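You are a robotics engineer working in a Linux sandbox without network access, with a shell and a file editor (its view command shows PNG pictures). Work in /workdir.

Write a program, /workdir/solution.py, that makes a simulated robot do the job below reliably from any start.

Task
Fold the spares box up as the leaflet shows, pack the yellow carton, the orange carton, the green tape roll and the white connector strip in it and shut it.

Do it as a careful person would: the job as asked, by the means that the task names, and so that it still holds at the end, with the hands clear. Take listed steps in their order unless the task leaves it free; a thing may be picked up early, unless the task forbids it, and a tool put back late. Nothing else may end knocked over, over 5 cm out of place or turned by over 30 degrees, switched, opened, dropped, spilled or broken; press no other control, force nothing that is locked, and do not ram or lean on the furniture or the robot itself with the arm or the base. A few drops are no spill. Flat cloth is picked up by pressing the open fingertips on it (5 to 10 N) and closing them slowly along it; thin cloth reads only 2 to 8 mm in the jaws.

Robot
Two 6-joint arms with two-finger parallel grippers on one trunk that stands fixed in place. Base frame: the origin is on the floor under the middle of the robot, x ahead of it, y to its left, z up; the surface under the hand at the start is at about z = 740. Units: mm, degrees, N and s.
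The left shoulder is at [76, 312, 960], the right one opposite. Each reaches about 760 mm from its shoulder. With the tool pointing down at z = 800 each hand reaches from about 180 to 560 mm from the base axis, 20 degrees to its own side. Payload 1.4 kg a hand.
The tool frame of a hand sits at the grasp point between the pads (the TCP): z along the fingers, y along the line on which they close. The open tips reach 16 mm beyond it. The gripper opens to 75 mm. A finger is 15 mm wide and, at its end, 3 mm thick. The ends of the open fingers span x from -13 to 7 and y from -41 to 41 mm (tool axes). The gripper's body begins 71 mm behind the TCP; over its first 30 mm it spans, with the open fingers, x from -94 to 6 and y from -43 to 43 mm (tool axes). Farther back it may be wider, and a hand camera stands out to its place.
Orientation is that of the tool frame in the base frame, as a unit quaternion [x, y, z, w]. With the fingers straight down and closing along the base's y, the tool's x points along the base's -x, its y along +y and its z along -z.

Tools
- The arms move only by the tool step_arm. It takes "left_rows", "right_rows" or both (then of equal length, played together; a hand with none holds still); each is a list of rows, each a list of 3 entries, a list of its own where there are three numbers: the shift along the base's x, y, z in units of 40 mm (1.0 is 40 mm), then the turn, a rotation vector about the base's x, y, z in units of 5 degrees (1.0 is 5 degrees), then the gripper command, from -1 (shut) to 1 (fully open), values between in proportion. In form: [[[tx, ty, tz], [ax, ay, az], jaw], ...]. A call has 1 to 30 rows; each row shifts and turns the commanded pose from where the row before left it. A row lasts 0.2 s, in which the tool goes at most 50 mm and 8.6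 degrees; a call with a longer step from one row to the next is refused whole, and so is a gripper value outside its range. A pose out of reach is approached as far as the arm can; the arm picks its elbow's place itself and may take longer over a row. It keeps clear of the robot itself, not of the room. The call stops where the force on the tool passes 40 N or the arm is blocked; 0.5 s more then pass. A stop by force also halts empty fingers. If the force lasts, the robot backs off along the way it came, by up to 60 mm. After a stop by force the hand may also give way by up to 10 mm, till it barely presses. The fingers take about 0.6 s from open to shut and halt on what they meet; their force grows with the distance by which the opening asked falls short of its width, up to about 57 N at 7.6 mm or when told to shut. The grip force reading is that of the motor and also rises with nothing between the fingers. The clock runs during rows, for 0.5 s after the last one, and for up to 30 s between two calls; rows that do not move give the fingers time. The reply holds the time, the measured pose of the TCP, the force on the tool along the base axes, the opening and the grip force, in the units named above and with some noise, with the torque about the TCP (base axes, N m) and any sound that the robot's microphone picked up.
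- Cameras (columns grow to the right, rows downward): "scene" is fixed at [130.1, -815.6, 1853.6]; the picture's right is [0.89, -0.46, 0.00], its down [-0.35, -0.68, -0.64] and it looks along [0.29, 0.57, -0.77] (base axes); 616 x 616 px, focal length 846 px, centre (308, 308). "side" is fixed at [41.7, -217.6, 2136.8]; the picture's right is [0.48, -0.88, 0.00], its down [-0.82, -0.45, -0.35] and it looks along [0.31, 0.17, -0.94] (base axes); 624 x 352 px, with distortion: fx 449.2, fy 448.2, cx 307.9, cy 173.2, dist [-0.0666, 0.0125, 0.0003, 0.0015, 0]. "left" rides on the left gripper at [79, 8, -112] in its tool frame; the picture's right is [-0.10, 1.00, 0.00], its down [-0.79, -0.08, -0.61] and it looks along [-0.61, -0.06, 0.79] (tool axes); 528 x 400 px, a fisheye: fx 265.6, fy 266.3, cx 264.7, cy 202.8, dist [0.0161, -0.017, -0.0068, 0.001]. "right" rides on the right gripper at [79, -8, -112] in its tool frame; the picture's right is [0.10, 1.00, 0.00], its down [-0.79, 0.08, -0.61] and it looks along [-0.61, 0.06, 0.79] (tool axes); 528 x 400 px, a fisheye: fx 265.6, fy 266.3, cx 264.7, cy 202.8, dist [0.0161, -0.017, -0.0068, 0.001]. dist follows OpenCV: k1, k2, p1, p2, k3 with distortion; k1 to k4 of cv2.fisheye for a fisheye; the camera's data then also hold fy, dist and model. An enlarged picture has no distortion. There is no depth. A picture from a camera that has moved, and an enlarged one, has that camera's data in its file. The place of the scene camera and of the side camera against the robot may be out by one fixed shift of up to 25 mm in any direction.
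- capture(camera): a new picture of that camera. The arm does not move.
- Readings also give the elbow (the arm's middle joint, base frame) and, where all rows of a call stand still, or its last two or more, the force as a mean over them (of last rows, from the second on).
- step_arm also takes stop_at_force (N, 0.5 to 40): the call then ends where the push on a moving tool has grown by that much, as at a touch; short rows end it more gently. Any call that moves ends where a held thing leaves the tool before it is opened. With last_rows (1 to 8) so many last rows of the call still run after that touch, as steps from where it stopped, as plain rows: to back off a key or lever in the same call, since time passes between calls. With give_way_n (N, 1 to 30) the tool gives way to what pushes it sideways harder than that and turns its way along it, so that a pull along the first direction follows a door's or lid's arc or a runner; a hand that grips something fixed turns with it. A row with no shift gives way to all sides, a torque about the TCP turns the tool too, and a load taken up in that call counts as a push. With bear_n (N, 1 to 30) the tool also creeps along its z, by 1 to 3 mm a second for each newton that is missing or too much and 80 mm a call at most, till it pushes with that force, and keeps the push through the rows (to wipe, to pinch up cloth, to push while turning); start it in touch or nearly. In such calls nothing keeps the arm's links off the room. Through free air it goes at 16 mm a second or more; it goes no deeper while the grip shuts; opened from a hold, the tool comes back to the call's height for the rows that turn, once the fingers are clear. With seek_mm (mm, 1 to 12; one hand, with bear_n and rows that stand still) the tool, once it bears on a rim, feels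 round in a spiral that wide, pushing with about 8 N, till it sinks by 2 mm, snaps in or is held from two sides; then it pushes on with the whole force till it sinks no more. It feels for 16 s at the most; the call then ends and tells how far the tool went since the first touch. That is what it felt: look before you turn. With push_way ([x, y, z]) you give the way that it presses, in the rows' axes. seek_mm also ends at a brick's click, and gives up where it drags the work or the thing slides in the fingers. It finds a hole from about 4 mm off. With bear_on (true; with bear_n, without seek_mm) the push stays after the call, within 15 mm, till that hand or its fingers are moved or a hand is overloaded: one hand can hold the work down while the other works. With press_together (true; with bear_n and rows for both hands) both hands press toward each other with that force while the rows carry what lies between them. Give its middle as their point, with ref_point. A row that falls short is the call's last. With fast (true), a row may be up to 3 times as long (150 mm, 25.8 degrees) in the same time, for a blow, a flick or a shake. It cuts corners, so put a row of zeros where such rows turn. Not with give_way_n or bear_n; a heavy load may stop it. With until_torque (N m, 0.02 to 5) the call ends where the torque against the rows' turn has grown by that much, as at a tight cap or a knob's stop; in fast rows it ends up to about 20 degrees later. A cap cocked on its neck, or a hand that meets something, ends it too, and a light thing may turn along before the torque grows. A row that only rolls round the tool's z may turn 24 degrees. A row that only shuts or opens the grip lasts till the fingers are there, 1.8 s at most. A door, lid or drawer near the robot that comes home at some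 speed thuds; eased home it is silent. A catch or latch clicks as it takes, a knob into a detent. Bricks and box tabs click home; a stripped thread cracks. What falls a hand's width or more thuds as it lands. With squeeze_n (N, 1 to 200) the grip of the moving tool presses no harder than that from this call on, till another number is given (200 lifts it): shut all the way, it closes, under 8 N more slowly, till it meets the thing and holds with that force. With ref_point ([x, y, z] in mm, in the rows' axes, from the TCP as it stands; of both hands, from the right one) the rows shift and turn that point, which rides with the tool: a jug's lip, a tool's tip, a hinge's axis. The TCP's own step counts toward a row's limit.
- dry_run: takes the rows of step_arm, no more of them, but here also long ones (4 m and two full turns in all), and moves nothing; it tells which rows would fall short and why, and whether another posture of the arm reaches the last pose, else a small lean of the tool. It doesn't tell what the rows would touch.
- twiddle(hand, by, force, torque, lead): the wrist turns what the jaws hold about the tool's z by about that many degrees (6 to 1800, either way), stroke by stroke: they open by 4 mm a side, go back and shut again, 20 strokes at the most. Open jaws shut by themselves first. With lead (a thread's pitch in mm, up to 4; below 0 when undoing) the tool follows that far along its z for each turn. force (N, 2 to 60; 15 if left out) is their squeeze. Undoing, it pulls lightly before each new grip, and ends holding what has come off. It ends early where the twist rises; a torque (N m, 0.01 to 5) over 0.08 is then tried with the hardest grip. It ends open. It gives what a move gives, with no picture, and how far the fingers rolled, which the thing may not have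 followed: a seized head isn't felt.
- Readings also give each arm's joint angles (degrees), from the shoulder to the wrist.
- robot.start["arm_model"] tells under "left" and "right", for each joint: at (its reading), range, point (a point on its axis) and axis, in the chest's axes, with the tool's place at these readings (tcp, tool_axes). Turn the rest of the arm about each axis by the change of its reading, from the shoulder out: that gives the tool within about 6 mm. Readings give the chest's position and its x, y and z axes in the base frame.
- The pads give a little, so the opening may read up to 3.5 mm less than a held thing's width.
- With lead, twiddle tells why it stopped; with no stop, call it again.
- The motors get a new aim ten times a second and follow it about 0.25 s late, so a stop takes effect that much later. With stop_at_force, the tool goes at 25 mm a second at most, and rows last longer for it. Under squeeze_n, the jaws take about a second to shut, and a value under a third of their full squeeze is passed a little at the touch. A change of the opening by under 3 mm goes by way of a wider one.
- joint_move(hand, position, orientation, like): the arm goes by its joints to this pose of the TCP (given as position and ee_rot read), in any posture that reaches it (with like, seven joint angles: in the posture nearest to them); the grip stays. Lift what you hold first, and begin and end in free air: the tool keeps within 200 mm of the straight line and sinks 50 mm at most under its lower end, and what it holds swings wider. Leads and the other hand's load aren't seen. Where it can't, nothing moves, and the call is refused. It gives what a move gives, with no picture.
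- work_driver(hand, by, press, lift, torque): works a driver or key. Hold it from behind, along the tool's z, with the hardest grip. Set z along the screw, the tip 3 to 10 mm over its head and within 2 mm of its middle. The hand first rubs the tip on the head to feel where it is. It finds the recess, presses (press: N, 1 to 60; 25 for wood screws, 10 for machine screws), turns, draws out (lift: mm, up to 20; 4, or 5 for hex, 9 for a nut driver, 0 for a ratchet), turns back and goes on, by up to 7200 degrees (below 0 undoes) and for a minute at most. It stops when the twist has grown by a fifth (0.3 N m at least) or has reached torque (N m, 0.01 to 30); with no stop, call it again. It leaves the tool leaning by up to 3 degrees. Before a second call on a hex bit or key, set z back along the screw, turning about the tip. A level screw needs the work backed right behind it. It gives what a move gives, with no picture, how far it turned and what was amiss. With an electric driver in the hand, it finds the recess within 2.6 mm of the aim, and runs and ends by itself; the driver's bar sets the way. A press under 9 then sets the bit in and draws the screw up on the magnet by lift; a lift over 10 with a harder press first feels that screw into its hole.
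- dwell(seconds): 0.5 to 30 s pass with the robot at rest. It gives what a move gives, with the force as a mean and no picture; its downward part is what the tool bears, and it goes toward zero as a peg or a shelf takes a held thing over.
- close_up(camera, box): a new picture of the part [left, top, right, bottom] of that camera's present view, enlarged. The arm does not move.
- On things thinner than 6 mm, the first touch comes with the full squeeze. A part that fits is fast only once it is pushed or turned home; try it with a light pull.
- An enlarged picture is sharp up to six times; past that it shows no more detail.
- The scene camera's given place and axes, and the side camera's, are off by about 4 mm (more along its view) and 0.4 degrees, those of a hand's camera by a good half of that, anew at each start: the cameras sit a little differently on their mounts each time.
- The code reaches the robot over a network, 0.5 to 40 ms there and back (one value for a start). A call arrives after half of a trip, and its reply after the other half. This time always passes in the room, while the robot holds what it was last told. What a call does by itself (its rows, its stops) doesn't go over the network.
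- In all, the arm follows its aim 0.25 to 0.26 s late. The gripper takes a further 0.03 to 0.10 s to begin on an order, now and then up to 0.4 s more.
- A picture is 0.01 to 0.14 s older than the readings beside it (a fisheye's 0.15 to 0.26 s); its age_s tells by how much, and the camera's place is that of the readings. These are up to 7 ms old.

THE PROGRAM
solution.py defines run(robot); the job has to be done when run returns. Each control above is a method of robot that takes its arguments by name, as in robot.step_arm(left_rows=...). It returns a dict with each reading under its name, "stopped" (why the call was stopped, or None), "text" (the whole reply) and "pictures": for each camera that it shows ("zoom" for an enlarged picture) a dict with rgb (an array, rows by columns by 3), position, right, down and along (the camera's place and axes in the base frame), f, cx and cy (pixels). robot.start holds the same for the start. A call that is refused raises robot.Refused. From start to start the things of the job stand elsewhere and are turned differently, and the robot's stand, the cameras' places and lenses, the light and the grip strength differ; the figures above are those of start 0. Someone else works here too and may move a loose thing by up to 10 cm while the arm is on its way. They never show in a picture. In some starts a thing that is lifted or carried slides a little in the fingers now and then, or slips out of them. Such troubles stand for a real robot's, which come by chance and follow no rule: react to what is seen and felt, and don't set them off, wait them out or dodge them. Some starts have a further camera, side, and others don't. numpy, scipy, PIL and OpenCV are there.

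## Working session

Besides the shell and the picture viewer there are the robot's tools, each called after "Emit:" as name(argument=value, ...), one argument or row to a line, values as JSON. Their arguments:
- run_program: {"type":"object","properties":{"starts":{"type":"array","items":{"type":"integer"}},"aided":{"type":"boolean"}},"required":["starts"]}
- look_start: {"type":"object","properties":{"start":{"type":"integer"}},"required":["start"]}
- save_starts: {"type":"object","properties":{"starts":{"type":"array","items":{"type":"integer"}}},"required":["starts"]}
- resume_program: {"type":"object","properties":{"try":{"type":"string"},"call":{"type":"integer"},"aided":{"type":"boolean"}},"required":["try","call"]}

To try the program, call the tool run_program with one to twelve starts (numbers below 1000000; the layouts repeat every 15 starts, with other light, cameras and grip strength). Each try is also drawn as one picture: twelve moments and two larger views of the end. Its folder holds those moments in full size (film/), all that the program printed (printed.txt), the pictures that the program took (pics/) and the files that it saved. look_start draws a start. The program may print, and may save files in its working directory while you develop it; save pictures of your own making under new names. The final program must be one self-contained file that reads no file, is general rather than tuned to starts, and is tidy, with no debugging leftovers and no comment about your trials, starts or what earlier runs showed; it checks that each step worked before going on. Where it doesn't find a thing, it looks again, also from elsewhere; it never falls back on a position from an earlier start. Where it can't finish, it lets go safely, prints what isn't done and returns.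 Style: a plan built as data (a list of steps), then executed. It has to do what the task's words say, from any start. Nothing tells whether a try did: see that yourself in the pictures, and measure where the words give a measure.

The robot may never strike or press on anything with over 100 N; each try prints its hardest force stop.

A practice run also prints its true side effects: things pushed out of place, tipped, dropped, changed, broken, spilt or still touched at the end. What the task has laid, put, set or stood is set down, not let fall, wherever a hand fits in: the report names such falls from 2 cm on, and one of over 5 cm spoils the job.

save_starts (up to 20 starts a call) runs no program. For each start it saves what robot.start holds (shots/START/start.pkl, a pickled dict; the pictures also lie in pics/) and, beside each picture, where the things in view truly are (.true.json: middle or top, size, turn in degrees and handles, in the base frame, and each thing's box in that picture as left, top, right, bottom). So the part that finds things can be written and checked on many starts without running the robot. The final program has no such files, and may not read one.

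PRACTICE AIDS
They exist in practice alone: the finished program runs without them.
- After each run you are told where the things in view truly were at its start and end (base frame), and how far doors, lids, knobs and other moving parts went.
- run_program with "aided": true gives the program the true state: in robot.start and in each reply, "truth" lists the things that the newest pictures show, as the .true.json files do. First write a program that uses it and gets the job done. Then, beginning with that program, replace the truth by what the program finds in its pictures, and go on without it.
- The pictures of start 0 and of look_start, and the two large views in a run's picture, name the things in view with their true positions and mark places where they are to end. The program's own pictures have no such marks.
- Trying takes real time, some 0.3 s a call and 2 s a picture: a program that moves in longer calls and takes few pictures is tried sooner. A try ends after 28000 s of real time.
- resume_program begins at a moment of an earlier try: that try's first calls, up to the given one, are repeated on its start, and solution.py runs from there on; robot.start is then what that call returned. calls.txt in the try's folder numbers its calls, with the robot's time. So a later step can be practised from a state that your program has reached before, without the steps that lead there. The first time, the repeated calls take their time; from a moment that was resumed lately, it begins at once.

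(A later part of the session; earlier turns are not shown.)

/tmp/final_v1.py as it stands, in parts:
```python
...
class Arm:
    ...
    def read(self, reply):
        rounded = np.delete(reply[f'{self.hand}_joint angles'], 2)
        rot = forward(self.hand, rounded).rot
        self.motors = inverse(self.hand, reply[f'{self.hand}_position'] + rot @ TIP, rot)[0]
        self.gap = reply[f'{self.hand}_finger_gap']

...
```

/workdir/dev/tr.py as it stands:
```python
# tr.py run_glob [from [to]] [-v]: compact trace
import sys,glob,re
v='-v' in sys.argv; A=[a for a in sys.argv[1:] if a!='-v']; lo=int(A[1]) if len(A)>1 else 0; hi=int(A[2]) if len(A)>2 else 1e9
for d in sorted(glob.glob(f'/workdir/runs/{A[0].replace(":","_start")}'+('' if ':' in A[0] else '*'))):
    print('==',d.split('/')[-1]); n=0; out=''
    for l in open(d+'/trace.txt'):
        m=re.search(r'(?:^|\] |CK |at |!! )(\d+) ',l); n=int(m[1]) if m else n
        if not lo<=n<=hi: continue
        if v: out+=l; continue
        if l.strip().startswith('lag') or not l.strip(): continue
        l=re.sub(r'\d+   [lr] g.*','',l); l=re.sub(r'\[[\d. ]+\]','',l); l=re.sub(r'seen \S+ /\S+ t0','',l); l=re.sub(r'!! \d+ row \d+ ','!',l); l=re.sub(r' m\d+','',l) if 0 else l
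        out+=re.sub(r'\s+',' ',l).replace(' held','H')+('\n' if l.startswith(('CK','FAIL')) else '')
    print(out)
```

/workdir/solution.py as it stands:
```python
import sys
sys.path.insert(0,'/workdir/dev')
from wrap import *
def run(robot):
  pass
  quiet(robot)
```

```bash
cd /workdir/dev && cp /tmp/final_v1.py /workdir/solution.py; cp -r ../src /tmp/src_bak15; python3 tr.py 145:278 735 900 -v | grep -v "lag \|NOFIT" | cut -c1-520; python3 - <<'EOF'
import glob,re,collections
out=[]
for f in sorted(glob.glob('/workdir/runs/145*/trace.txt')):
    T=re.sub(r'   !!.*\n','',open(f).read())
    for m in re.finditer(r'\[(.) bw m(\d+)\] \d+ +. (g\d+/\d+N\(([-\d,]+)\).*)',T):
        if int(m[2])<30: out.append(f.split('/')[3][9:]+' '+m[1]+' '+m[4])
print(out)
EOF
grep -h "seen.* bw=[789].* l=[189]" ../runs/145*/trace.txt | sed -E 's/.*t[0-9]+ //' | tr '\n' ';'
```

```text
== 145_start278
[l bw m44] 735   l g2/58N(0,0,-2) l-0 lf60 | g2/58N(0,-2,0) l0 lf60 | g2/58N(0,1,1)F-1,1,3 l6 lf60 | g2/58N(-2,-1,6)F-1,1,1 l21 lf60 | g30/0N(0,-1,0) l6 lf60 | g34/0N(2,-1,-1) l6 lf60
738 seen 350,-205,-21 /340,-209,-22 t0 bw=19/? l=5/6 lf=60/60 [302.3 351.1]
CK 738 step 11
[l bw m24] 772   l g0/44N(-3,-1,-3) l6 lf60 | g0/42N(-7,-2,0) l6 lf60 | g0/41N(-6,2,2) bw48 l16 | g0/41N(3,1,3)F1,-3,0 bw91 l18 | g19/0N(-1,3,4) bw51 l9 | g19/0N(1,3,3)F1,-3,-1 bw90 l15

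FAILED at 772 the fingers slip off the card
783 seen 319,-278,-21 /304,-288,-22 t0 bw=19/45 l=52/18 lf=61/59 [165.1 235.5]
[r slide 338,-278,-13 m16] 789   r g44/0N(1,-2,-2) | g2/58N(0,-3,-3) | g44/0N(6,1,4)
791 seen 333,-291,-13 /325,-291,-14 t0 l=51/18 [186.5 293.2]
805 seen 326,-347,-13 /312,-351,-13 t0 bw=27/? l=22/14 lf=60/60 [289.  337.8]
[r slide 325,-346,-4 m20] 811   r g44/0N(1,-1,-1) | g2/58N(0,-1,-2) | g44/0N(3,-1,3)
814 seen 320,-347,-5 /314,-353,-5 t0 l=21/? [136.  208.8]
[l bw m27] 854   l g0/42N(4,-6,-3) l11 lf60 | g0/43N(29,14,13) bw-0 l22 lf120 | g0/43N(33,15,16) bw-0 l25 lf124 | g0/44N(2,3,3)F0,1,1 bw6 l15 | g56/0N(-2,6,-10) bw4 l14 | g56/0N(-1,0,0)F0,-1,-1 bw4 l14 | g74/0N(0,2,-1)F0,0,0 bw4 l14 | g74/0N(-1,4,-7) bw4 l14

FAILED at 854 the box does not stand as it should
863 seen 327,-349,-11 /319,-354,-11 t0 bw=4/? l=13/14 lf=77/75 [204.4 240.6]
[l bw m27] 896   l g0/39N(5,-4,-3) l14 lf75 | g0/44N(-2,1,2) l14 lf75 | g0/44N(-2,5,-1) bw36 l24 | g0/44N(2,-1,1)F0,-3,-1 bw90 l26 | g23/0N(-2,6,-10) bw45 l19 | g23/0N(1,1,3)F0,-3,-1 bw90 l23

FAILED at 896 the card does not give way

['1010 l -1,-2,-2', '250 l -3,-1,-2', '263 l -1,-2,-3', '275 l -6,-3,-4', '278 l -3,-1,-3', '278 l 4,-6,-3', '278 l 5,-4,-3', '278 l 2,-5,-3', '279 l -2,-3,-1', '280 l -2,-3,-3', '281 l -6,-2,-1', '286 l -4,-1,-2', '292 l -1,-1,-4']
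bw=84/88 l=97/95 lf=85/85 [168.4 171.2];bw=83/88 l=99/95 lf=85/85 [157.4 157.7];bw=84/88 l=98/95 lf=85/85 [157.2 158.5];bw=81/88 l=102/95 lf=85/85 [168.4 175.3];bw=84/88 l=98/95 lf=85/85 [134.8 151. ];bw=82/88 l=99/95 lf=85/85 [152.5 152.7];bw=81/88 l=99/95 lf=85/85 [158.  160.6];bw=82/88 l=102/95 lf=85/85 [166.3 170.5];bw=83/88 l=99/95 lf=85/85 [159.3 166. ];bw=84/88 l=98/95 lf=85/85 [159.6 165.9];
```

```bash
cd /workdir/dev && python3 tr.py 145:1000 250 385 -v | grep -v "lag \|NOFIT" | cut -c1-620
```

```text
== 145_start1000
[r iw m142] 252   r g46/0N(0,3,1) fw-0 wt-0 iw14 | g42/12N(-4,4,2) fw-0 wt-1 iw15 | g42/12N(-4,7,0) fw-0 wt-1 iw20 | g42/11N(-4,7,0) fw-0 wt0 iw26 | g42/10N(-5,7,0) fw-0 wt1 iw36 | g42/15N(-5,7,0) fw-0 wt1 iw46 | g59/0N(6,-3,3) fw0 wt-1 iw23
254 seen 441,-258,0 /440,-262,-2 t0 fw=0/0 wt=0/-1 iw=21/23 [170.5 183.5]
CK 254 step 3
[r fw m50 held] 279   r g2/46N(0,0,-1) fw4 wt9 iw45 | g2/45N(1,-3,4)F0,2,2 fw90 wt4 iw35 T4 | g41/0N(1,-1,-5) fw52 wt1 iw32
281 seen 442,-262,-1 /441,-262,-1 t0 fw=52/52 wt=0/1 iw=32/32 [272.1 288.7]
CK 281 step 4
[r iw m55 held] 301   r g2/57N(-3,1,-7) fw78 wt-2 iw5 | g2/58N(-2,16,0)F0,-3,3 fw97 wt5 iw2 | g6/57N(2,4,-2)F0,-11,1 fw120 wt23 iw5 | g40/0N(1,1,-6) fw81 wt11 iw18
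303 seen 444,-291,-1 /442,-295,-1 t0 fw=53/71 wt=38/11 iw=28/18 [151.  233.8]
CK 303 step 5
[r fw m0 held]    !! 321 row 3 (right): the held thing left the tool  [-1.8 -2.  15.4] [-1.   1.5  3.7]
   !! 330 row 4 (right): force 40 N   [-0.6 -2.7  6.5] [0.3 1.3 2.6]
   !! 338 row 3 (right): the held thing left the tool  [ 4.6 -6.8 10. ] [-1.   0.4  3.5]
341   r g33/2N(-1,0,-2)F0,-2,-2 fw90 wt84 iw58 lfe164 rfe164 ls66 | g34/3N(-2,10,-3) fw101 wt86 iw57 lfe170 ls68 | g7/47N(-2,0,3) fw101 wt56 iw127 lfe133 rfe132 ls68 | g6/46N(1,0,5) fw89 wt56 iw127 lfe110 rfe109 ls68 | g6/46N(12,0,12) fw90 wt53 iw130 lfe110 rfe114 ls68 T3 | g13/4N(6,0,0) fw84 wt73 iw111 lfe117 rfe118 ls68 | g14/6N(5,0,1) fw83 wt73 iw110 lfe116 rfe117 ls68 | g40/0N(-3,-1,0) fw66 wt69 iw111 lfe113 rfe117 ls69
345 seen 455,-281,-2 /454,-282,-3 t0 fw=64/? wt=38/69 iw=10/111 lfe=81/113 rfe=83/? ls=88/69 rs=85/? [262.  302.1]
[r fw m0 held] 374   r g34/1N(0,-2,0)F1,0,0 fw78 wt67 iw116 lfe106 rfe109 ls69 | g34/0N(-6,-1,-6) fw88 wt67 iw117 lfe110 rfe113 ls70 | g27/32N(-6,1,-2) fw92 wt65 iw119 lfe110 rfe124 ls68 | g24/6N(-3,-1,0) fw78 wt65 iw118 lfe99 rfe104 ls64 | g24/8N(6,-2,6) fw83 wt66 iw118 lfe103 rfe108 ls62 | g24/9N(4,-2,2) fw84 wt71 iw113 lfe104 rfe109 ls62 | g23/26N(3,-3,2) fw86 wt72 iw113 lfe104 rfe110 ls62 | g40/0N(-5,0,-2) fw69 wt68 iw115 lfe99 rfe103 ls64
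378 seen 458,-279,-2 /457,-279,-3 t0 fw=67/67 wt=37/68 iw=0/115 lfe=81/100 rfe=83/103 ls=88/? rs=85/? [268.9 303.2]
```

```bash
cd /workdir/dev && python3 - <<'EOF'
import glob,re
for f in sorted(glob.glob('/workdir/runs/145*/trace.txt')):
    T=re.sub(r'   !!.*\n','',open(f).read())
    for m in re.finditer(r'\[(.) bw m(\d+)\] \d+ +. (g\d+/\d+N\(([-\d,]+)\).*)',T):
        if int(m[2])<30: print(f.split('/')[3][9:],m[2],re.sub(r'g\d+/\d+N| lf\d+','','|'.join(m[3].split('|')[2:9]))); break
print()
for f in sorted(glob.glob('/workdir/runs/14[245]*/trace.txt')):
    T=re.sub(r'   !!.*\n','',open(f).read())
    for m in re.finditer(r'/(\d+),(-?\d+),-?\d+ t\d[^\n]*\n(?:CK[^\n]*\n)?\[(.) iw m(\d+) held\] \d+ +. (g.*)\n\d+ seen \S+ /(\d+),(-?\d+),\S+ t\d (.*) \[',T):
        d=((int(m[1])-int(m[6]))**2+(int(m[2])-int(m[7]))**2)**.5
        print(f.split('/')[3][9:],m[3],m[4],'d%.0f'%d,re.sub(r'g\d+/\d+N|\([-\d,]+\)| iw\d+','','|'.join(m[5].split('|')[2:3])),m[8].replace('=',''),end='\n')
EOF
```

```text
1010 27  (2,5,-1) bw40 l19 | (2,-2,5)F1,-4,1 bw90 l23 | (1,3,-1) bw46 l12 | (0,2,1)F1,-4,0 bw90 l21 | (2,-4,4)F0,-6,-2 bw91 l57 | (4,2,1) bw91 l55 | (3,1,3) bw91 l55 
250 27  (-5,4,-5) bw42 l18 | (3,0,6)F1,-2,1 bw91 l28 | (0,2,-1) bw50 l12 | (-2,6,-3)F1,-5,0 bw91 l28 | (3,-3,5)F1,-5,-1 bw91 l56 | (4,1,1) bw91 l58 | (3,1,-1) bw90 l58 
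263 27  (-1,3,-1) bw40 l21 | (0,-2,5)F0,-2,1 bw90 l21 | (2,0,1) bw48 l13 | (-1,1,-1)F0,-2,0 bw90 l19 | (3,-5,5)F1,-5,-1 bw91 l53 | (5,-3,3) bw90 l52 | (-1,3,3) bw90 l52 
275 24  (-2,3,-4) bw46 l20 | (2,2,3)F0,-1,3 bw91 l21 | (0,0,0) bw50 l12 | (0,4,0)F0,-2,2 bw91 l20 | (3,-6,4)F0,-4,0 bw91 l59 | (4,-2,1) bw91 l58 | (-1,3,-2) bw91 l58 
278 24  (-6,2,2) bw48 l16 | (3,1,3)F1,-3,0 bw91 l18 | (-1,3,4) bw51 l9 | (1,3,3)F1,-3,-1 bw90 l15
279 27  (-1,3,-4) bw36 l24 | (-2,-4,7)F1,-2,1 bw90 l26 | (3,-2,1) bw49 l16 | (-3,2,-2)F1,-2,0 bw90 l22 | (6,-5,6)F1,-4,-1 bw91 l54 | (4,-3,2) bw91 l56 | (4,4,4) bw91 l56 
280 27  (-2,3,0) bw41 l19 | (0,3,2)F1,-3,1 bw90 l19 | (-1,3,-2) bw45 l12 | (-1,3,0)F1,-4,0 bw91 l22 | (4,-5,4)F1,-6,-1 bw91 l58 | (5,0,2) bw90 l57 | (0,3,0) bw90 l57 
281 27  (-3,0,-4) bw39 l22 | (1,-1,5)F0,-1,2 bw91 l25 | (1,-2,-2) bw47 l14 | (0,2,2)F1,-1,0 bw90 l23 | (3,-5,5)F0,-3,-1 bw91 l59 | (5,-4,4) bw91 l59 | (-3,1,6) bw91 l59 
286 27  (-5,2,-4) bw42 l18 | (-1,2,2)F1,-3,0 bw91 l24 | (0,-1,-1) bw51 l11 | (-3,4,-2)F1,-4,0 bw91 l24 | (4,-4,4)F1,-5,-1 bw91 l56 | (5,-4,4) bw91 l56 | (-1,4,-2) bw91 l55 
292 27  (-2,3,-2) bw40 l20 | (0,0,5)F0,-2,1 bw91 l27 | (1,0,-1) bw49 l13 | (-1,2,1)F1,-3,-1 bw91 l27 | (3,-4,5)F0,-5,-1 bw91 l58 | (5,-2,1) bw90 l59 | (3,6,-4) bw90 l59 

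255 r 55 d1  F1,-7,0 fw56 wt85  fw52/53 wt40/49 iw27/14
257 r 48 d2  F0,-5,-4 fw60 wt77  fw50/52 wt37/45 iw27/14
260 r 55 d0  F1,-4,-7 fw57 wt64  fw51/52 wt39/36 iw17/19
264 r 48 d0  F2,-1,-6 fw60 wt57  fw52/52 wt38/32 iw21/26
265 r 55 d1  F2,-4,0 fw58 wt83  fw52/52 wt38/48 iw27/12
266 r 55 d1  F1,-3,-5 fw59 wt60  fw51/52 wt40/34 iw17/22
267 r 40 d0  F0,-1,-3 fw53 wt69  fw49/47 wt39/40 iw21/22
268 l 40 d1  F-1,-3,-5 fw54 wt70  fw47/47 wt39/39 iw21/20
269 r 48 d4  F2,-8,-1 fw52 wt82  fw52/53 wt38/48 iw29/14
271 r 55 d1  F2,-4,0 fw58 wt83  fw51/52 wt39/48 iw27/14
273 l 40 d1  F-3,-4,-3 fw50 wt74  fw44/43 wt39/42 iw23/20
277 r 55 d1  F2,-6,-2 fw56 wt85  fw52/52 wt38/49 iw29/14
1000 r 55 d27  F1,-12,-2 fw106 wt40  fw59/62 wt37/21 iw5/18
1007 r 48 d4  F2,-7,-3 fw54 wt80  fw51/53 wt37/46 iw28/13
1009 l 40 d2  F-2,-4,-5 fw50 wt72  fw47/46 wt38/40 iw21/18
1010 r 48 d1  F0,-3,-4 fw55 wt72  fw49/50 wt39/41 iw23/19
270 r 55 d19  F1,-11,-1 fw89 wt60  fw52/53 wt37/34 iw16/18
272 r 48 d7  F2,-10,-3 fw46 wt88  fw52/53 wt38/51 iw31/12
274 l 40 d0  F-1,-2,-3 fw48 wt75  fw45/44 wt38/43 iw27/20
276 r 55 d2  F2,-1,-1 fw60 wt74  fw51/49 wt37/43 iw25/20
283 l 40 d0  F1,-2,-2 fw48 wt73  fw45/45 wt37/42 iw23/16
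284 r 55 d1  F2,-4,-3 fw67 wt73  fw51/52 wt38/42 iw25/19
288 l 40 d0  F-1,-2,-4 fw47 wt55  fw45/46 wt38/31 iw19/25
289 l 40 d1  F-3,-1,-5 fw43 wt44  fw46/47 wt37/24 iw15/28
1000 r 55 d33  F0,-11,1 fw120 wt23  fw53/71 wt38/11 iw28/18
1010 r 55 d1  F1,-3,-1 fw62 wt80  fw51/52 wt38/46 iw26/15
250 r 55 d0  F-1,-2,-5 fw61 wt63  fw52/52 wt38/36 iw22/23
263 r 55 d0  F0,-3,-6 fw61 wt68  fw51/52 wt40/38 iw17/16
275 r 55 d2  F2,-5,1 fw56 wt84  fw52/52 wt39/49 iw29/13
278 r 55 d3  F0,-8,-3 fw55 wt86  fw52/53 wt39/50 iw29/14
279 r 48 d0  F1,-1,-5 fw59 wt73  fw51/52 wt38/42 iw27/19
280 r 55 d1  F1,-5,-1 fw62 wt85 iw-1  fw52/52 wt40/49 iw27/13
281 r 55 d1  F0,-2,-7 fw60 wt58  fw51/52 wt40/32 iw17/24
282 r 40 d0  F1,1,-5 fw48 wt76  fw49/48 wt41/44 iw21/18
286 r 55 d0  F1,-4,-3 fw59 wt88 iw-1  fw51/52 wt37/52 iw29/9
292 r 48 d0  F-1,-2,-7 fw55 wt75  fw51/52 wt40/43 iw21/14
```

```bash
cd /workdir; ls; wc -l src/*; cat dev/ed.py
```

```text
dev
pics
runs
shots
solution.py
src
start0
    81 src/10_base.py
   100 src/20_arm.py
   123 src/30_blank.py
   361 src/40_vision.py
   132 src/45_table.py
   264 src/50_motion.py
   417 src/60_cell.py
   409 src/70_folds.py
   291 src/75_pack.py
    88 src/80_steps.py
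  2266 total
import re,glob
def _f(k): return glob.glob(f'/workdir/src/{k}*.py')[0] if k[0].isdigit() else f'/workdir/{k}'
def sub(k,old,new):
    f=_f(k); s=open(f).read(); assert s.count(old)==1,(k,s.count(old),old[:60]); open(f,'w').write(s.replace(old,new))
def span(s,name):
    m=list(re.finditer(rf'^( *)(?:@\w+\n *)?(?:def|class) {name}\b',s,re.M)); assert len(m)==1,(name,len(m)); m=m[0]; ind=len(m[1])
    e=re.compile(rf'\n\n+(?= {{0,{ind}}}\S)|\s*\Z').search(s,m.end()); return m.start(),e.start()
def put(k,name,text):
    """replace a def (text='' deletes it)"""
    f=_f(k); s=open(f).read(); a,b=span(s,name); t=text.strip('\n')
    open(f,'w').write(s[:a]+t+s[b:] if t else s[:a].rstrip('\n')+s[b:])
def after(k,name,text):
    f=_f(k); s=open(f).read(); a,b=span(s,name); t=text.strip('\n')
    open(f,'w').write(s[:b]+('\n\n' if t[0]==' ' else '\n\n\n')+t+s[b:])
def show(k,*names):
    s=open(_f(k)).read()
    for n in names: a,b=span(s,n); print(s[a:b]+'\n')

def cut(f,a,b,new):
    import glob; p=glob.glob(f'/workdir/src/{f}*')[0]; s=open(p).read(); i=s.index(a); j=s.index(b,i) if b else len(s); open(p,'w').write(s[:i]+new+s[j:])
```

```bash
cd /workdir; cat src/60_cell*
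```

```text
# ---------------------------------------------------------------- the workplace

# A leg is a run of poses in the box frame, the options to move with, a pause after it, whether
# it is for the helping hand, the folds with which that hand then looks for the box, and by how much
# at most a pushing hand may miss the last pose along its push.
Leg = namedtuple('Leg', 'poses options pause helping sees within', defaults=({}, 0, False, {}, math.inf))
# A way is one manner of doing something; each hand's first pose in it lies in free air. It names
# the panels that may be touched, the angles that it should leave the folded panels at, those of
# the panels that move along, whether the other hand has to hold the blank down, and the angles
# that the panels spring back to if a click is due but is not heard.
Way = namedtuple('Way', 'merit legs touches folds moves held sprung', defaults=({}, {}, False, {}))
Choice = namedtuple('Choice', 'hand way hold')
SETTLE = -1
HOLD_FORCE = 14
HOLD_BEND = 6  # a resting joint that gives way much more than this counts as blocked


def manner(hand, way):
    """What ways have in common that go about the same fold in much the same posture."""
    return hand, *way.folds, len(way.legs), *np.rint(1.5 * way.legs[0].poses[0].rot[:2, 0])


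class Cell:
    """The robot with all that it knows of the table."""

    def __init__(self, robot):
        self.robot = robot
        self.belief = Belief()
        self.arms = {hand: Arm(self, hand, robot.start) for hand in SIDE}
        self.table = None
        self.loose = {}  # places of the spares on the table
        self.packed = {}  # places of the spares in the box, in its frame
        self.handled = set()  # the spares that a hand has had
        self.holder = None
        self.clicked = False  # whether the tabs have been heard to go home
        self.overviews = Counter()
        self.letdowns = Counter()  # how often each manner fell short
        self.in_work = ()  # panels that were handled and have not been seen since
        self.earlier = None  # the belief from before that, in case the handling came to nothing

    def call(self, name, **arguments):
        reply = getattr(self.robot, name)(**arguments)
        self.clicked |= bool(re.search('heard:.*click', reply['text']))
        if 'left_position' in reply:
            for arm in self.arms.values():
                arm.read(reply)
        return reply

    # ------------------------------------------------------------ looking

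    def picture(self, hand):
        arm, picture = self.arms[hand], self.call('capture', camera=hand)['pictures'][hand]
        return View(picture, hand, arm.motors, arm.way, arm.gap)

    def note_spare(self, name, views, least):
        """Take a spare's place from the picture that shows it best. False if none shows it that well."""
        box = self.belief.place
        known = self.spares().get(name)
        quality, place = max((found for view in views for found in find_spare(view, name)
                              if known is None or length((found[1] - known)[:2]) < 130),
                             key=lambda found: found[0], default=(0, box))
        within = (place - box) @ rz(box[2])
        inside = abs(within[:2]).max() < 80
        if quality < least or not (name in self.handled if inside else name not in self.packed):
            return False
        self.forget_spare(name)
        (self.packed if inside else self.loose)[name] = within if inside else place
        return True

    def note_spares(self, views):
        for name in SPARES:
            self.note_spare(name, views, 2.5 if name in self.missing() else 5)

    def missing(self):
        return [name for name in SPARES if name not in self.loose and name not in self.packed]

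    def account_for_spares(self):
        if self.missing():
            raise Failed(f'the {self.missing()[0]} is not to be seen')

    def forget_spare(self, name):
        self.loose.pop(name, None)
        self.packed.pop(name, None)

    def look(self, hand, share=0.5, panels=()):
        """Whether that share of the box's edges is found from where the hand is, with these panels among them."""
        view = self.picture(hand)
        matched = self.belief.update(view, share=share) and self.belief.shows(view, panels)
        if matched:
            self.note_spares([view])
        return matched

    def overview(self, hand):
        """Pictures of the hand's half of the table, from high above and each time from elsewhere."""
        aside, turned = ((0, 1), (-50, -1), (35, 0.4), (-25, -0.5))[self.overviews[hand] % 4]
        self.overviews[hand] += 1
        self.arms[OTHER[hand]].park()
        for x, y, roll in ((390, 440, 75), (400, 300, -70), (340, 200, 0), (380, 90, 70), (340, -10, -20)):
            point = np.array([x, (y + aside) * SIDE[hand], TABLE])
            pose = Pose(point, rz(bearing(hand, point) + roll * turned * SIDE[hand]) @ DOWN, JAW_OPEN)
            if self.arms[hand].visit(pose, SURVEY_HEIGHT + 15, SURVEY_HEIGHT):
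                yield self.picture(hand)
        self.arms[hand].park()

    def survey(self):
        """Find the flat blank and the spares, and map the table."""
        for arm in self.arms.values():
            arm.travel(arm.rest_pose(), SURVEY_HEIGHT)
        views = [view for hand in SIDE for view in self.overview(hand)]
        self.belief = find_blank(views)
        self.note_spares(views)
        self.account_for_spares()
        self.table = Table(views, rim_points(self.belief.frames())
                           + [spare_rim(*spare) for spare in self.loose.items()])

    def viewpoints(self, hand, name):
        """Poses from which the hand's camera tells the panel's angle, the nearest first."""
        frames, rot = self.belief.frames(), self.arms[hand].goal.rot
        point, normal = rim_points(frames)[NUMBER[name]].mean(0), frames[0][NUMBER[name]][:, 2]
        inward = normal * (1, 1, 0) / max(length(normal[:2]), 0.1)
        offset = np.interp(atan(length(normal[:2]), normal[2]), (35, 75, 99, 100, 125), (-70, 70, 90, -70, 0))
        now = np.clip(wrap(atan(-rot[1, 0], -rot[0, 0]) - bearing(hand, point)), -100, 100)
        rolls = sorted((0, 45, -45, 90, -90), key=lambda roll: abs(abs(roll - now) - 50))
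        for back, (roll, above) in itertools.product(range(0, 301, 60), zip((now, *rolls), (10, 30, 30, 50, 50, 70))):
            rot = rz(bearing(hand, point) + roll) @ DOWN
            shift = inward * (offset - 79 * inward @ rot[:, 0]) - back * rz(bearing(hand, point))[:, 0]
            with contextlib.suppress(Failed):
                pose = raised(hand, Pose(point + shift, rot, JAW_OPEN), self.safe_height() + above)
                sight = (point - pose.tip) @ pose.rot - EYE
                if (atan(-sight[0], sight[2]) > 10 and self.room_for(hand, pose) > 5
                        and self.arms[hand].route(pose, self.safe_height())):
                    yield pose

    def _sighted(self, hand):
        """The belief that agrees best with a clear picture of the panels in work."""
        name = self.in_work[-1] if self.in_work else 'base'
        for pose in itertools.islice(self.viewpoints(hand, name), 12):
            self.arms[hand].travel(pose)
            view = self.picture(hand)
            rivals = copy.deepcopy([self.belief, self.earlier])
            best = max((belief for belief in rivals if belief and belief.find_anew(view, self.in_work)),
                       key=lambda belief: belief.agreement(view) + 10 * (belief is rivals[0]), default=None)
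            if best and best.shows(view, self.in_work):
                return best
        raise Failed(f'the {name} is not to be seen')

    def inspect(self, hand):
        """Find the box anew with the panels that were handled, and look again after a surprise."""
        if self.holder != OTHER[hand]:
            self.arms[OTHER[hand]].park()
        for _ in range(2):
            self.belief, self.earlier = self._sighted(hand), self.belief
            if abs(self.belief.angles - self.earlier.angles).max() < 16:
                break
        self.earlier, self.in_work = None, ()

    def nearer_hand(self):
        return 'left' if self.belief.place[1] > 0 else 'right'

    def reassess(self):
        """See how the box stands after a mishap, with the nearer hand first."""
        hand = self.nearer_hand()
        try:
            self.inspect(hand)
        except Failed:
            self.arms[hand].park()
            self.inspect(OTHER[hand])

    # ------------------------------------------------------------ room to move

    def safe_height(self):
        if 'lid' in self.in_work:
            return 245
        return max(np.vstack(rim_points(self.belief.frames()))[:, 2].max() - TABLE, 35) + 40

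    def room_for(self, hand, pose):
        """How far an arm on its way is from the robot itself and from tall things."""
        balls = pose_balls(hand, pose)
        return min(trunk_clearance(balls) + 2, clearance(balls, self.arms[OTHER[hand]].balls()) - 5,
                   self.table.clearance(balls) if self.table else math.inf)

    def clear_of_other(self, hand, balls):
        """Whether the balls of a hand keep well away from the other arm when that is parked."""
        other = self.arms[OTHER[hand]]
        return clearance(balls, pose_balls(other.hand, other.rest_pose())) > 45

    def spares(self):
        """The places of all spares, loose or packed."""
        box = self.belief.place
        return {**self.loose, **{name: box + rz(box[2]) @ place for name, place in self.packed.items()}}

    def room_round(self, balls, spares):
        return min([self.table.clearance(balls)]
                   + [clearance(balls, spare_balls(*spare)) for spare in spares.items()])

    def with_box_at(self, place):
        """A copy of the workplace to plan with."""
        twin = copy.copy(self)
        twin.belief = copy.deepcopy(self.belief)
        twin.belief.expect_place(place, 0)
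        return twin

    def _overhang(self, frames):
        """By how much the box hangs too far over the table's edge."""
        rims = rim_points(frames)
        return -min(self.table.margin(rims[NUMBER['base']]) + 10, self.table.margin(rims[NUMBER['lid']]) + 60)

    def _room_at(self, place):
        """Below zero, the box would meet something at that place or hang too far over the edge."""
        frames = panel_frames(place, self.belief.angles)
        points = np.pad(np.vstack(rim_points(frames)), ((0, 0), (0, 1)))
        return min(self.room_round(points, self.loose) - 5, -self._overhang(frames))

    def sweep(self, hand, poses, frames, touches, need):
        """Least margin of the arm in the poses and the balls that it fills; None if too tight."""
        postures, least = [], 30
        for pose in poses:
            q, margin = inverse(hand, pose.tip, pose.rot)
            least = min(least, margin)
            if least < need:
                return None
            postures.append((q, pose.gap))
        balls = np.vstack([arm_balls(hand, *posture) for posture in postures])
        body = balls[balls[:, 3] > FINGER_BALLS[0, 3]]
        others = [name not in touches for name in PANELS]
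        spares = {name: place for name, place in self.loose.items() if name not in touches}
        least = min(least, trunk_clearance(balls), self.room_round(balls, spares),
                    self.table.margin(balls[balls[:, 2] < TABLE + 9]) - 3,
                    (body[:, 2] - body[:, 3]).min() - TABLE,
                    panel_clearance(frames, body)[others].min() + 4,
                    (panel_clearance(frames, balls[balls[:, 2] > TABLE + 18])[others].min() - 3) * 2 + need)
        return (least, balls) if least >= need else None

    def _holds(self, hand, place):
        """Poses in which shut fingers pin down a panel where it lies flat on the table."""
        rots, _ = self.belief.frames()
        spots = {'lid': ((0, 190), (0, 245), (55, 160), (-55, 160), (55, 260), (-55, 260)), 'base': ((0, 0),),
                 'front wall': ((0, -110),), 'inner wall': ((0, -160),)}
        for (lean, aside), name, roll in itertools.product(
                ((15, 0), (30, 0), (15, 25), (30, 25), (42, 0), (42, 20), (55, 0)), spots,
                (0, 85, -85)):
            for spot in spots[name] if rots[NUMBER[name]][2, 2] > cos(5) else ():
                tip = at_place(np.array([*spot, TABLE + CARD + 2]), place)
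                if self.table.margin(tip[None]) >= 10:
                    yield Pose(tip, rz(bearing(hand, tip)) @ ry(-lean) @ rx(-aside * SIDE[hand]) @ rz(roll) @ DOWN, 0)

    def _rehearse(self, hand, way, place, frames, need):
        """Least margin of the way and the balls that its main hand fills; None if too tight."""
        sweeps, now = [], {}
        for helping, user in enumerate((hand, OTHER[hand])):
            legs = [leg for leg in way.legs if leg.helping == helping]
            if legs:
                now[user] = legs[0].poses[0]
                ends = [now[user]] + [leg.poses[-1] for leg in legs]
                sweeps.append(self.sweep(user, (placed(pose, place) for pose in ends), frames,
                                         way.touches, need))
                if not sweeps[-1] or not self.can_leave(user, placed(now[user], place)):
                    return None
        for leg in way.legs if len(now) > 1 else ():
            now[OTHER[hand] if leg.helping else hand] = leg.poses[-1]
            if clearance(*(pose_balls(user, placed(now[user], place)) for user in SIDE)) < need:
                return None
        if any(inverse(OTHER[hand] if leg.helping else hand, *placed(pose, place)[:2])[1] < need - 2
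               for leg in way.legs for pose in leg.poses[:-1]):
            return None
        return min(sweep[0] for sweep in sweeps), sweeps[0][1]

    def can_leave(self, hand, pose):
        with contextlib.suppress(Failed):
            return self.table.clearance(pose_balls(hand, raised(hand, pose, self.safe_height() + 10))) > 0
        return False

    def _best(self, ways, place, need):
        """The best choice of hand, way and hold with the box at that place, or None."""
        frames, found = panel_frames(place, self.belief.angles), []

        @functools.cache
        def holds(hand):
            sweeps = ((pose, self.sweep(hand, [pose], frames, (), need + 4)) for pose in self._holds(hand, place))
            return [(pose, sweep[1], 30 + need) for pose, sweep in sweeps
                    if sweep and self.clear_of_other(hand, sweep[1])]

        for hand, way in itertools.product(SIDE, ways):
            sweep = self._rehearse(hand, way, place, frames, need)
            if sweep:
                cost = 20 * (hand == self.holder) + max(12, way.merit / 5) * self.letdowns[manner(hand, way)]
                found.append((way.merit + sweep[0] - cost, hand, way, sweep[1]))
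        for _, hand, way, balls in sorted(found, key=lambda entry: -entry[0]):
            other = self.arms[OTHER[hand]]
            if not way.held:
                return Choice(hand, way, None)
            present = [(other.goal, other.balls(), 25)] if self.holder == other.hand else []
            for hold, filled, room in present + holds(other.hand):
                if (clearance(balls, filled) > room
                        and panel_clearance(frames, filled)[[NUMBER[name] for name in way.folds]].min() > 40):
                    return Choice(hand, way, hold)
        return None

    # ------------------------------------------------------------ acting on the box

    def hold(self, hand, pose):
        arm = self.arms[hand]
        arm.travel(lifted(pose, 12))
        give = abs(joint_torques(forward(hand, arm.motors), pose.tip, UP) / JOINT_STIFFNESS).max()
        arm.work(pose, pose._replace(force=-min(HOLD_FORCE, HOLD_BEND / give) * UP), speed=15)
        self.holder = hand

    def let_go(self):
        if self.holder:
            arm, self.holder = self.arms[self.holder], None
            light = arm.goal._replace(force=np.zeros(3))
            arm.work(light, lifted(light, 25), speed=40)
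            arm.park()

    def park(self):
        """Take both hands away, the holding one last."""
        for hand in sorted(SIDE, key=lambda hand: hand == self.holder):
            if hand == self.holder:
                self.let_go()
            self.arms[hand].park()

    def approach(self, choice):
        """Bring the hands into place. False if the box turns out to be elsewhere."""
        arm, other = self.arms[choice.hand], self.arms[OTHER[choice.hand]]
        place = self.belief.place
        if choice.hold is not other.goal:
            if self.holder or choice.hold:
                self.arms[OTHER[self.holder or other.hand]].park()
            self.let_go()
            if choice.hold:
                self.hold(other.hand, choice.hold)
            else:
                other.park()
        self.belief.expect_place(place, 5)
        firsts = {other if leg.helping else arm: leg.poses[0] for leg in reversed(choice.way.legs)}
        if other in firsts:
            arm.park()
        for (user, pose), share in zip(firsts.items(), (0.5, 0.25)):
            user.travel(placed(pose, place))
            if not self.look(user.hand, share):
                self.in_work = tuple(choice.way.folds)
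                self.inspect(user.hand)
                return False
        return length((self.belief.place - place) * (1, 1, 3)) < 20

    def follow(self, hand, legs, place):
        for leg in legs:
            arm = self.arms[OTHER[hand] if leg.helping else hand]
            move = arm.drive if 'most' in leg.options else arm.move if 'jolts' in leg.options else arm.work
            move(*(placed(pose, place) for pose in leg.poses), **leg.options)
            short = (arm.goal.tip - arm.pose().tip) @ arm.goal.force / max(length(arm.goal.force), 1)
            if abs(short) > leg.within:
                raise Failed('the card does not give way' if short > 0 else 'the fingers slip off the card')
            if leg.pause == SETTLE:
                arm.settle()
            elif leg.pause:
                self.call('dwell', seconds=leg.pause)
            if leg.sees:
                self.belief.expect_place(place, 8)
                for name, angle in leg.sees.items():
                    self.belief.expect_angle(name, angle, 5)
                if not self.look(arm.hand, panels=leg.sees):
                    raise Failed('the box does not stand as it should')
                place = self.belief.place

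    def _carry_out(self, choice, goal=None):
        """Go the chosen way and see what came of it. False if the box was not where it was thought."""
        hand, way, _ = choice
        self.letdowns[manner(hand, way)] += 1
        if not self.approach(choice):
            self.letdowns[manner(hand, way)] -= 0.5
            return False
        self.in_work, self.earlier = tuple(way.folds), copy.deepcopy(self.belief)
        try:
            self.follow(hand, way.legs, self.belief.place)
        finally:
            outcome = way.sprung if way.sprung and not self.clicked else {**way.moves, **way.folds}
            for name, angle in outcome.items():
                spread = np.clip(abs(angle - self.earlier.angle(name)), 4, 10)
                self.belief.expect_angle(name, angle, spread)
                self.earlier.expect_angle(name, self.earlier.angle(name), spread)
            if goal is not None:
                self.belief.expect_place(goal, 8)
        enough = {name: max(self.belief.bend(name) - 12, self.earlier.bend(name) + 2) for name in way.folds}
        self.inspect(hand)
        self.letdowns[manner(hand, way)] -= all(self.belief.bend(name) > enough[name] for name in enough)
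        return True

    def perform(self, ways):
        """Do one of the ways, first moving the box if none is open. False if there is no place for it."""
        for _ in range(6):
            choice = self._best(ways, self.belief.place, 5)
            if ((choice is None or self._overhang(self.belief.frames()) > 12)
                    and self.slide_box(lambda place: self._best(ways, place, 10))):
                continue
            if choice is None or self._carry_out(choice):
                return choice is not None
        raise Failed('the box does not come within reach')

    def slide_box(self, suits, turn_by=48):
        """Slide the box to the nearest place that suits, turning it that far at most. False if there is none."""
        start = self.belief.place
        if not slide_ways(self.belief, start):
            return False
        tightest = min(0, self._room_at(start) - 3)
        steps = itertools.product(range(-160, 101, 20), range(-300, 301, 30), range(-turn_by, turn_by + 1, 8))
        for step in sorted(filter(any, steps), key=lambda step: length(np.multiply(step, (1, 1, 2.5)))):
            goal = start + step
            if (self._room_at(goal) >= 0 and suits(goal)
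                    and all(self._room_at(place) >= tightest for place in np.linspace(start, goal, 8))):
                choice = self._best(slide_ways(self.belief, goal), start, 4)
                if choice:
                    self._carry_out(choice, goal)
                    return True
        return False
```

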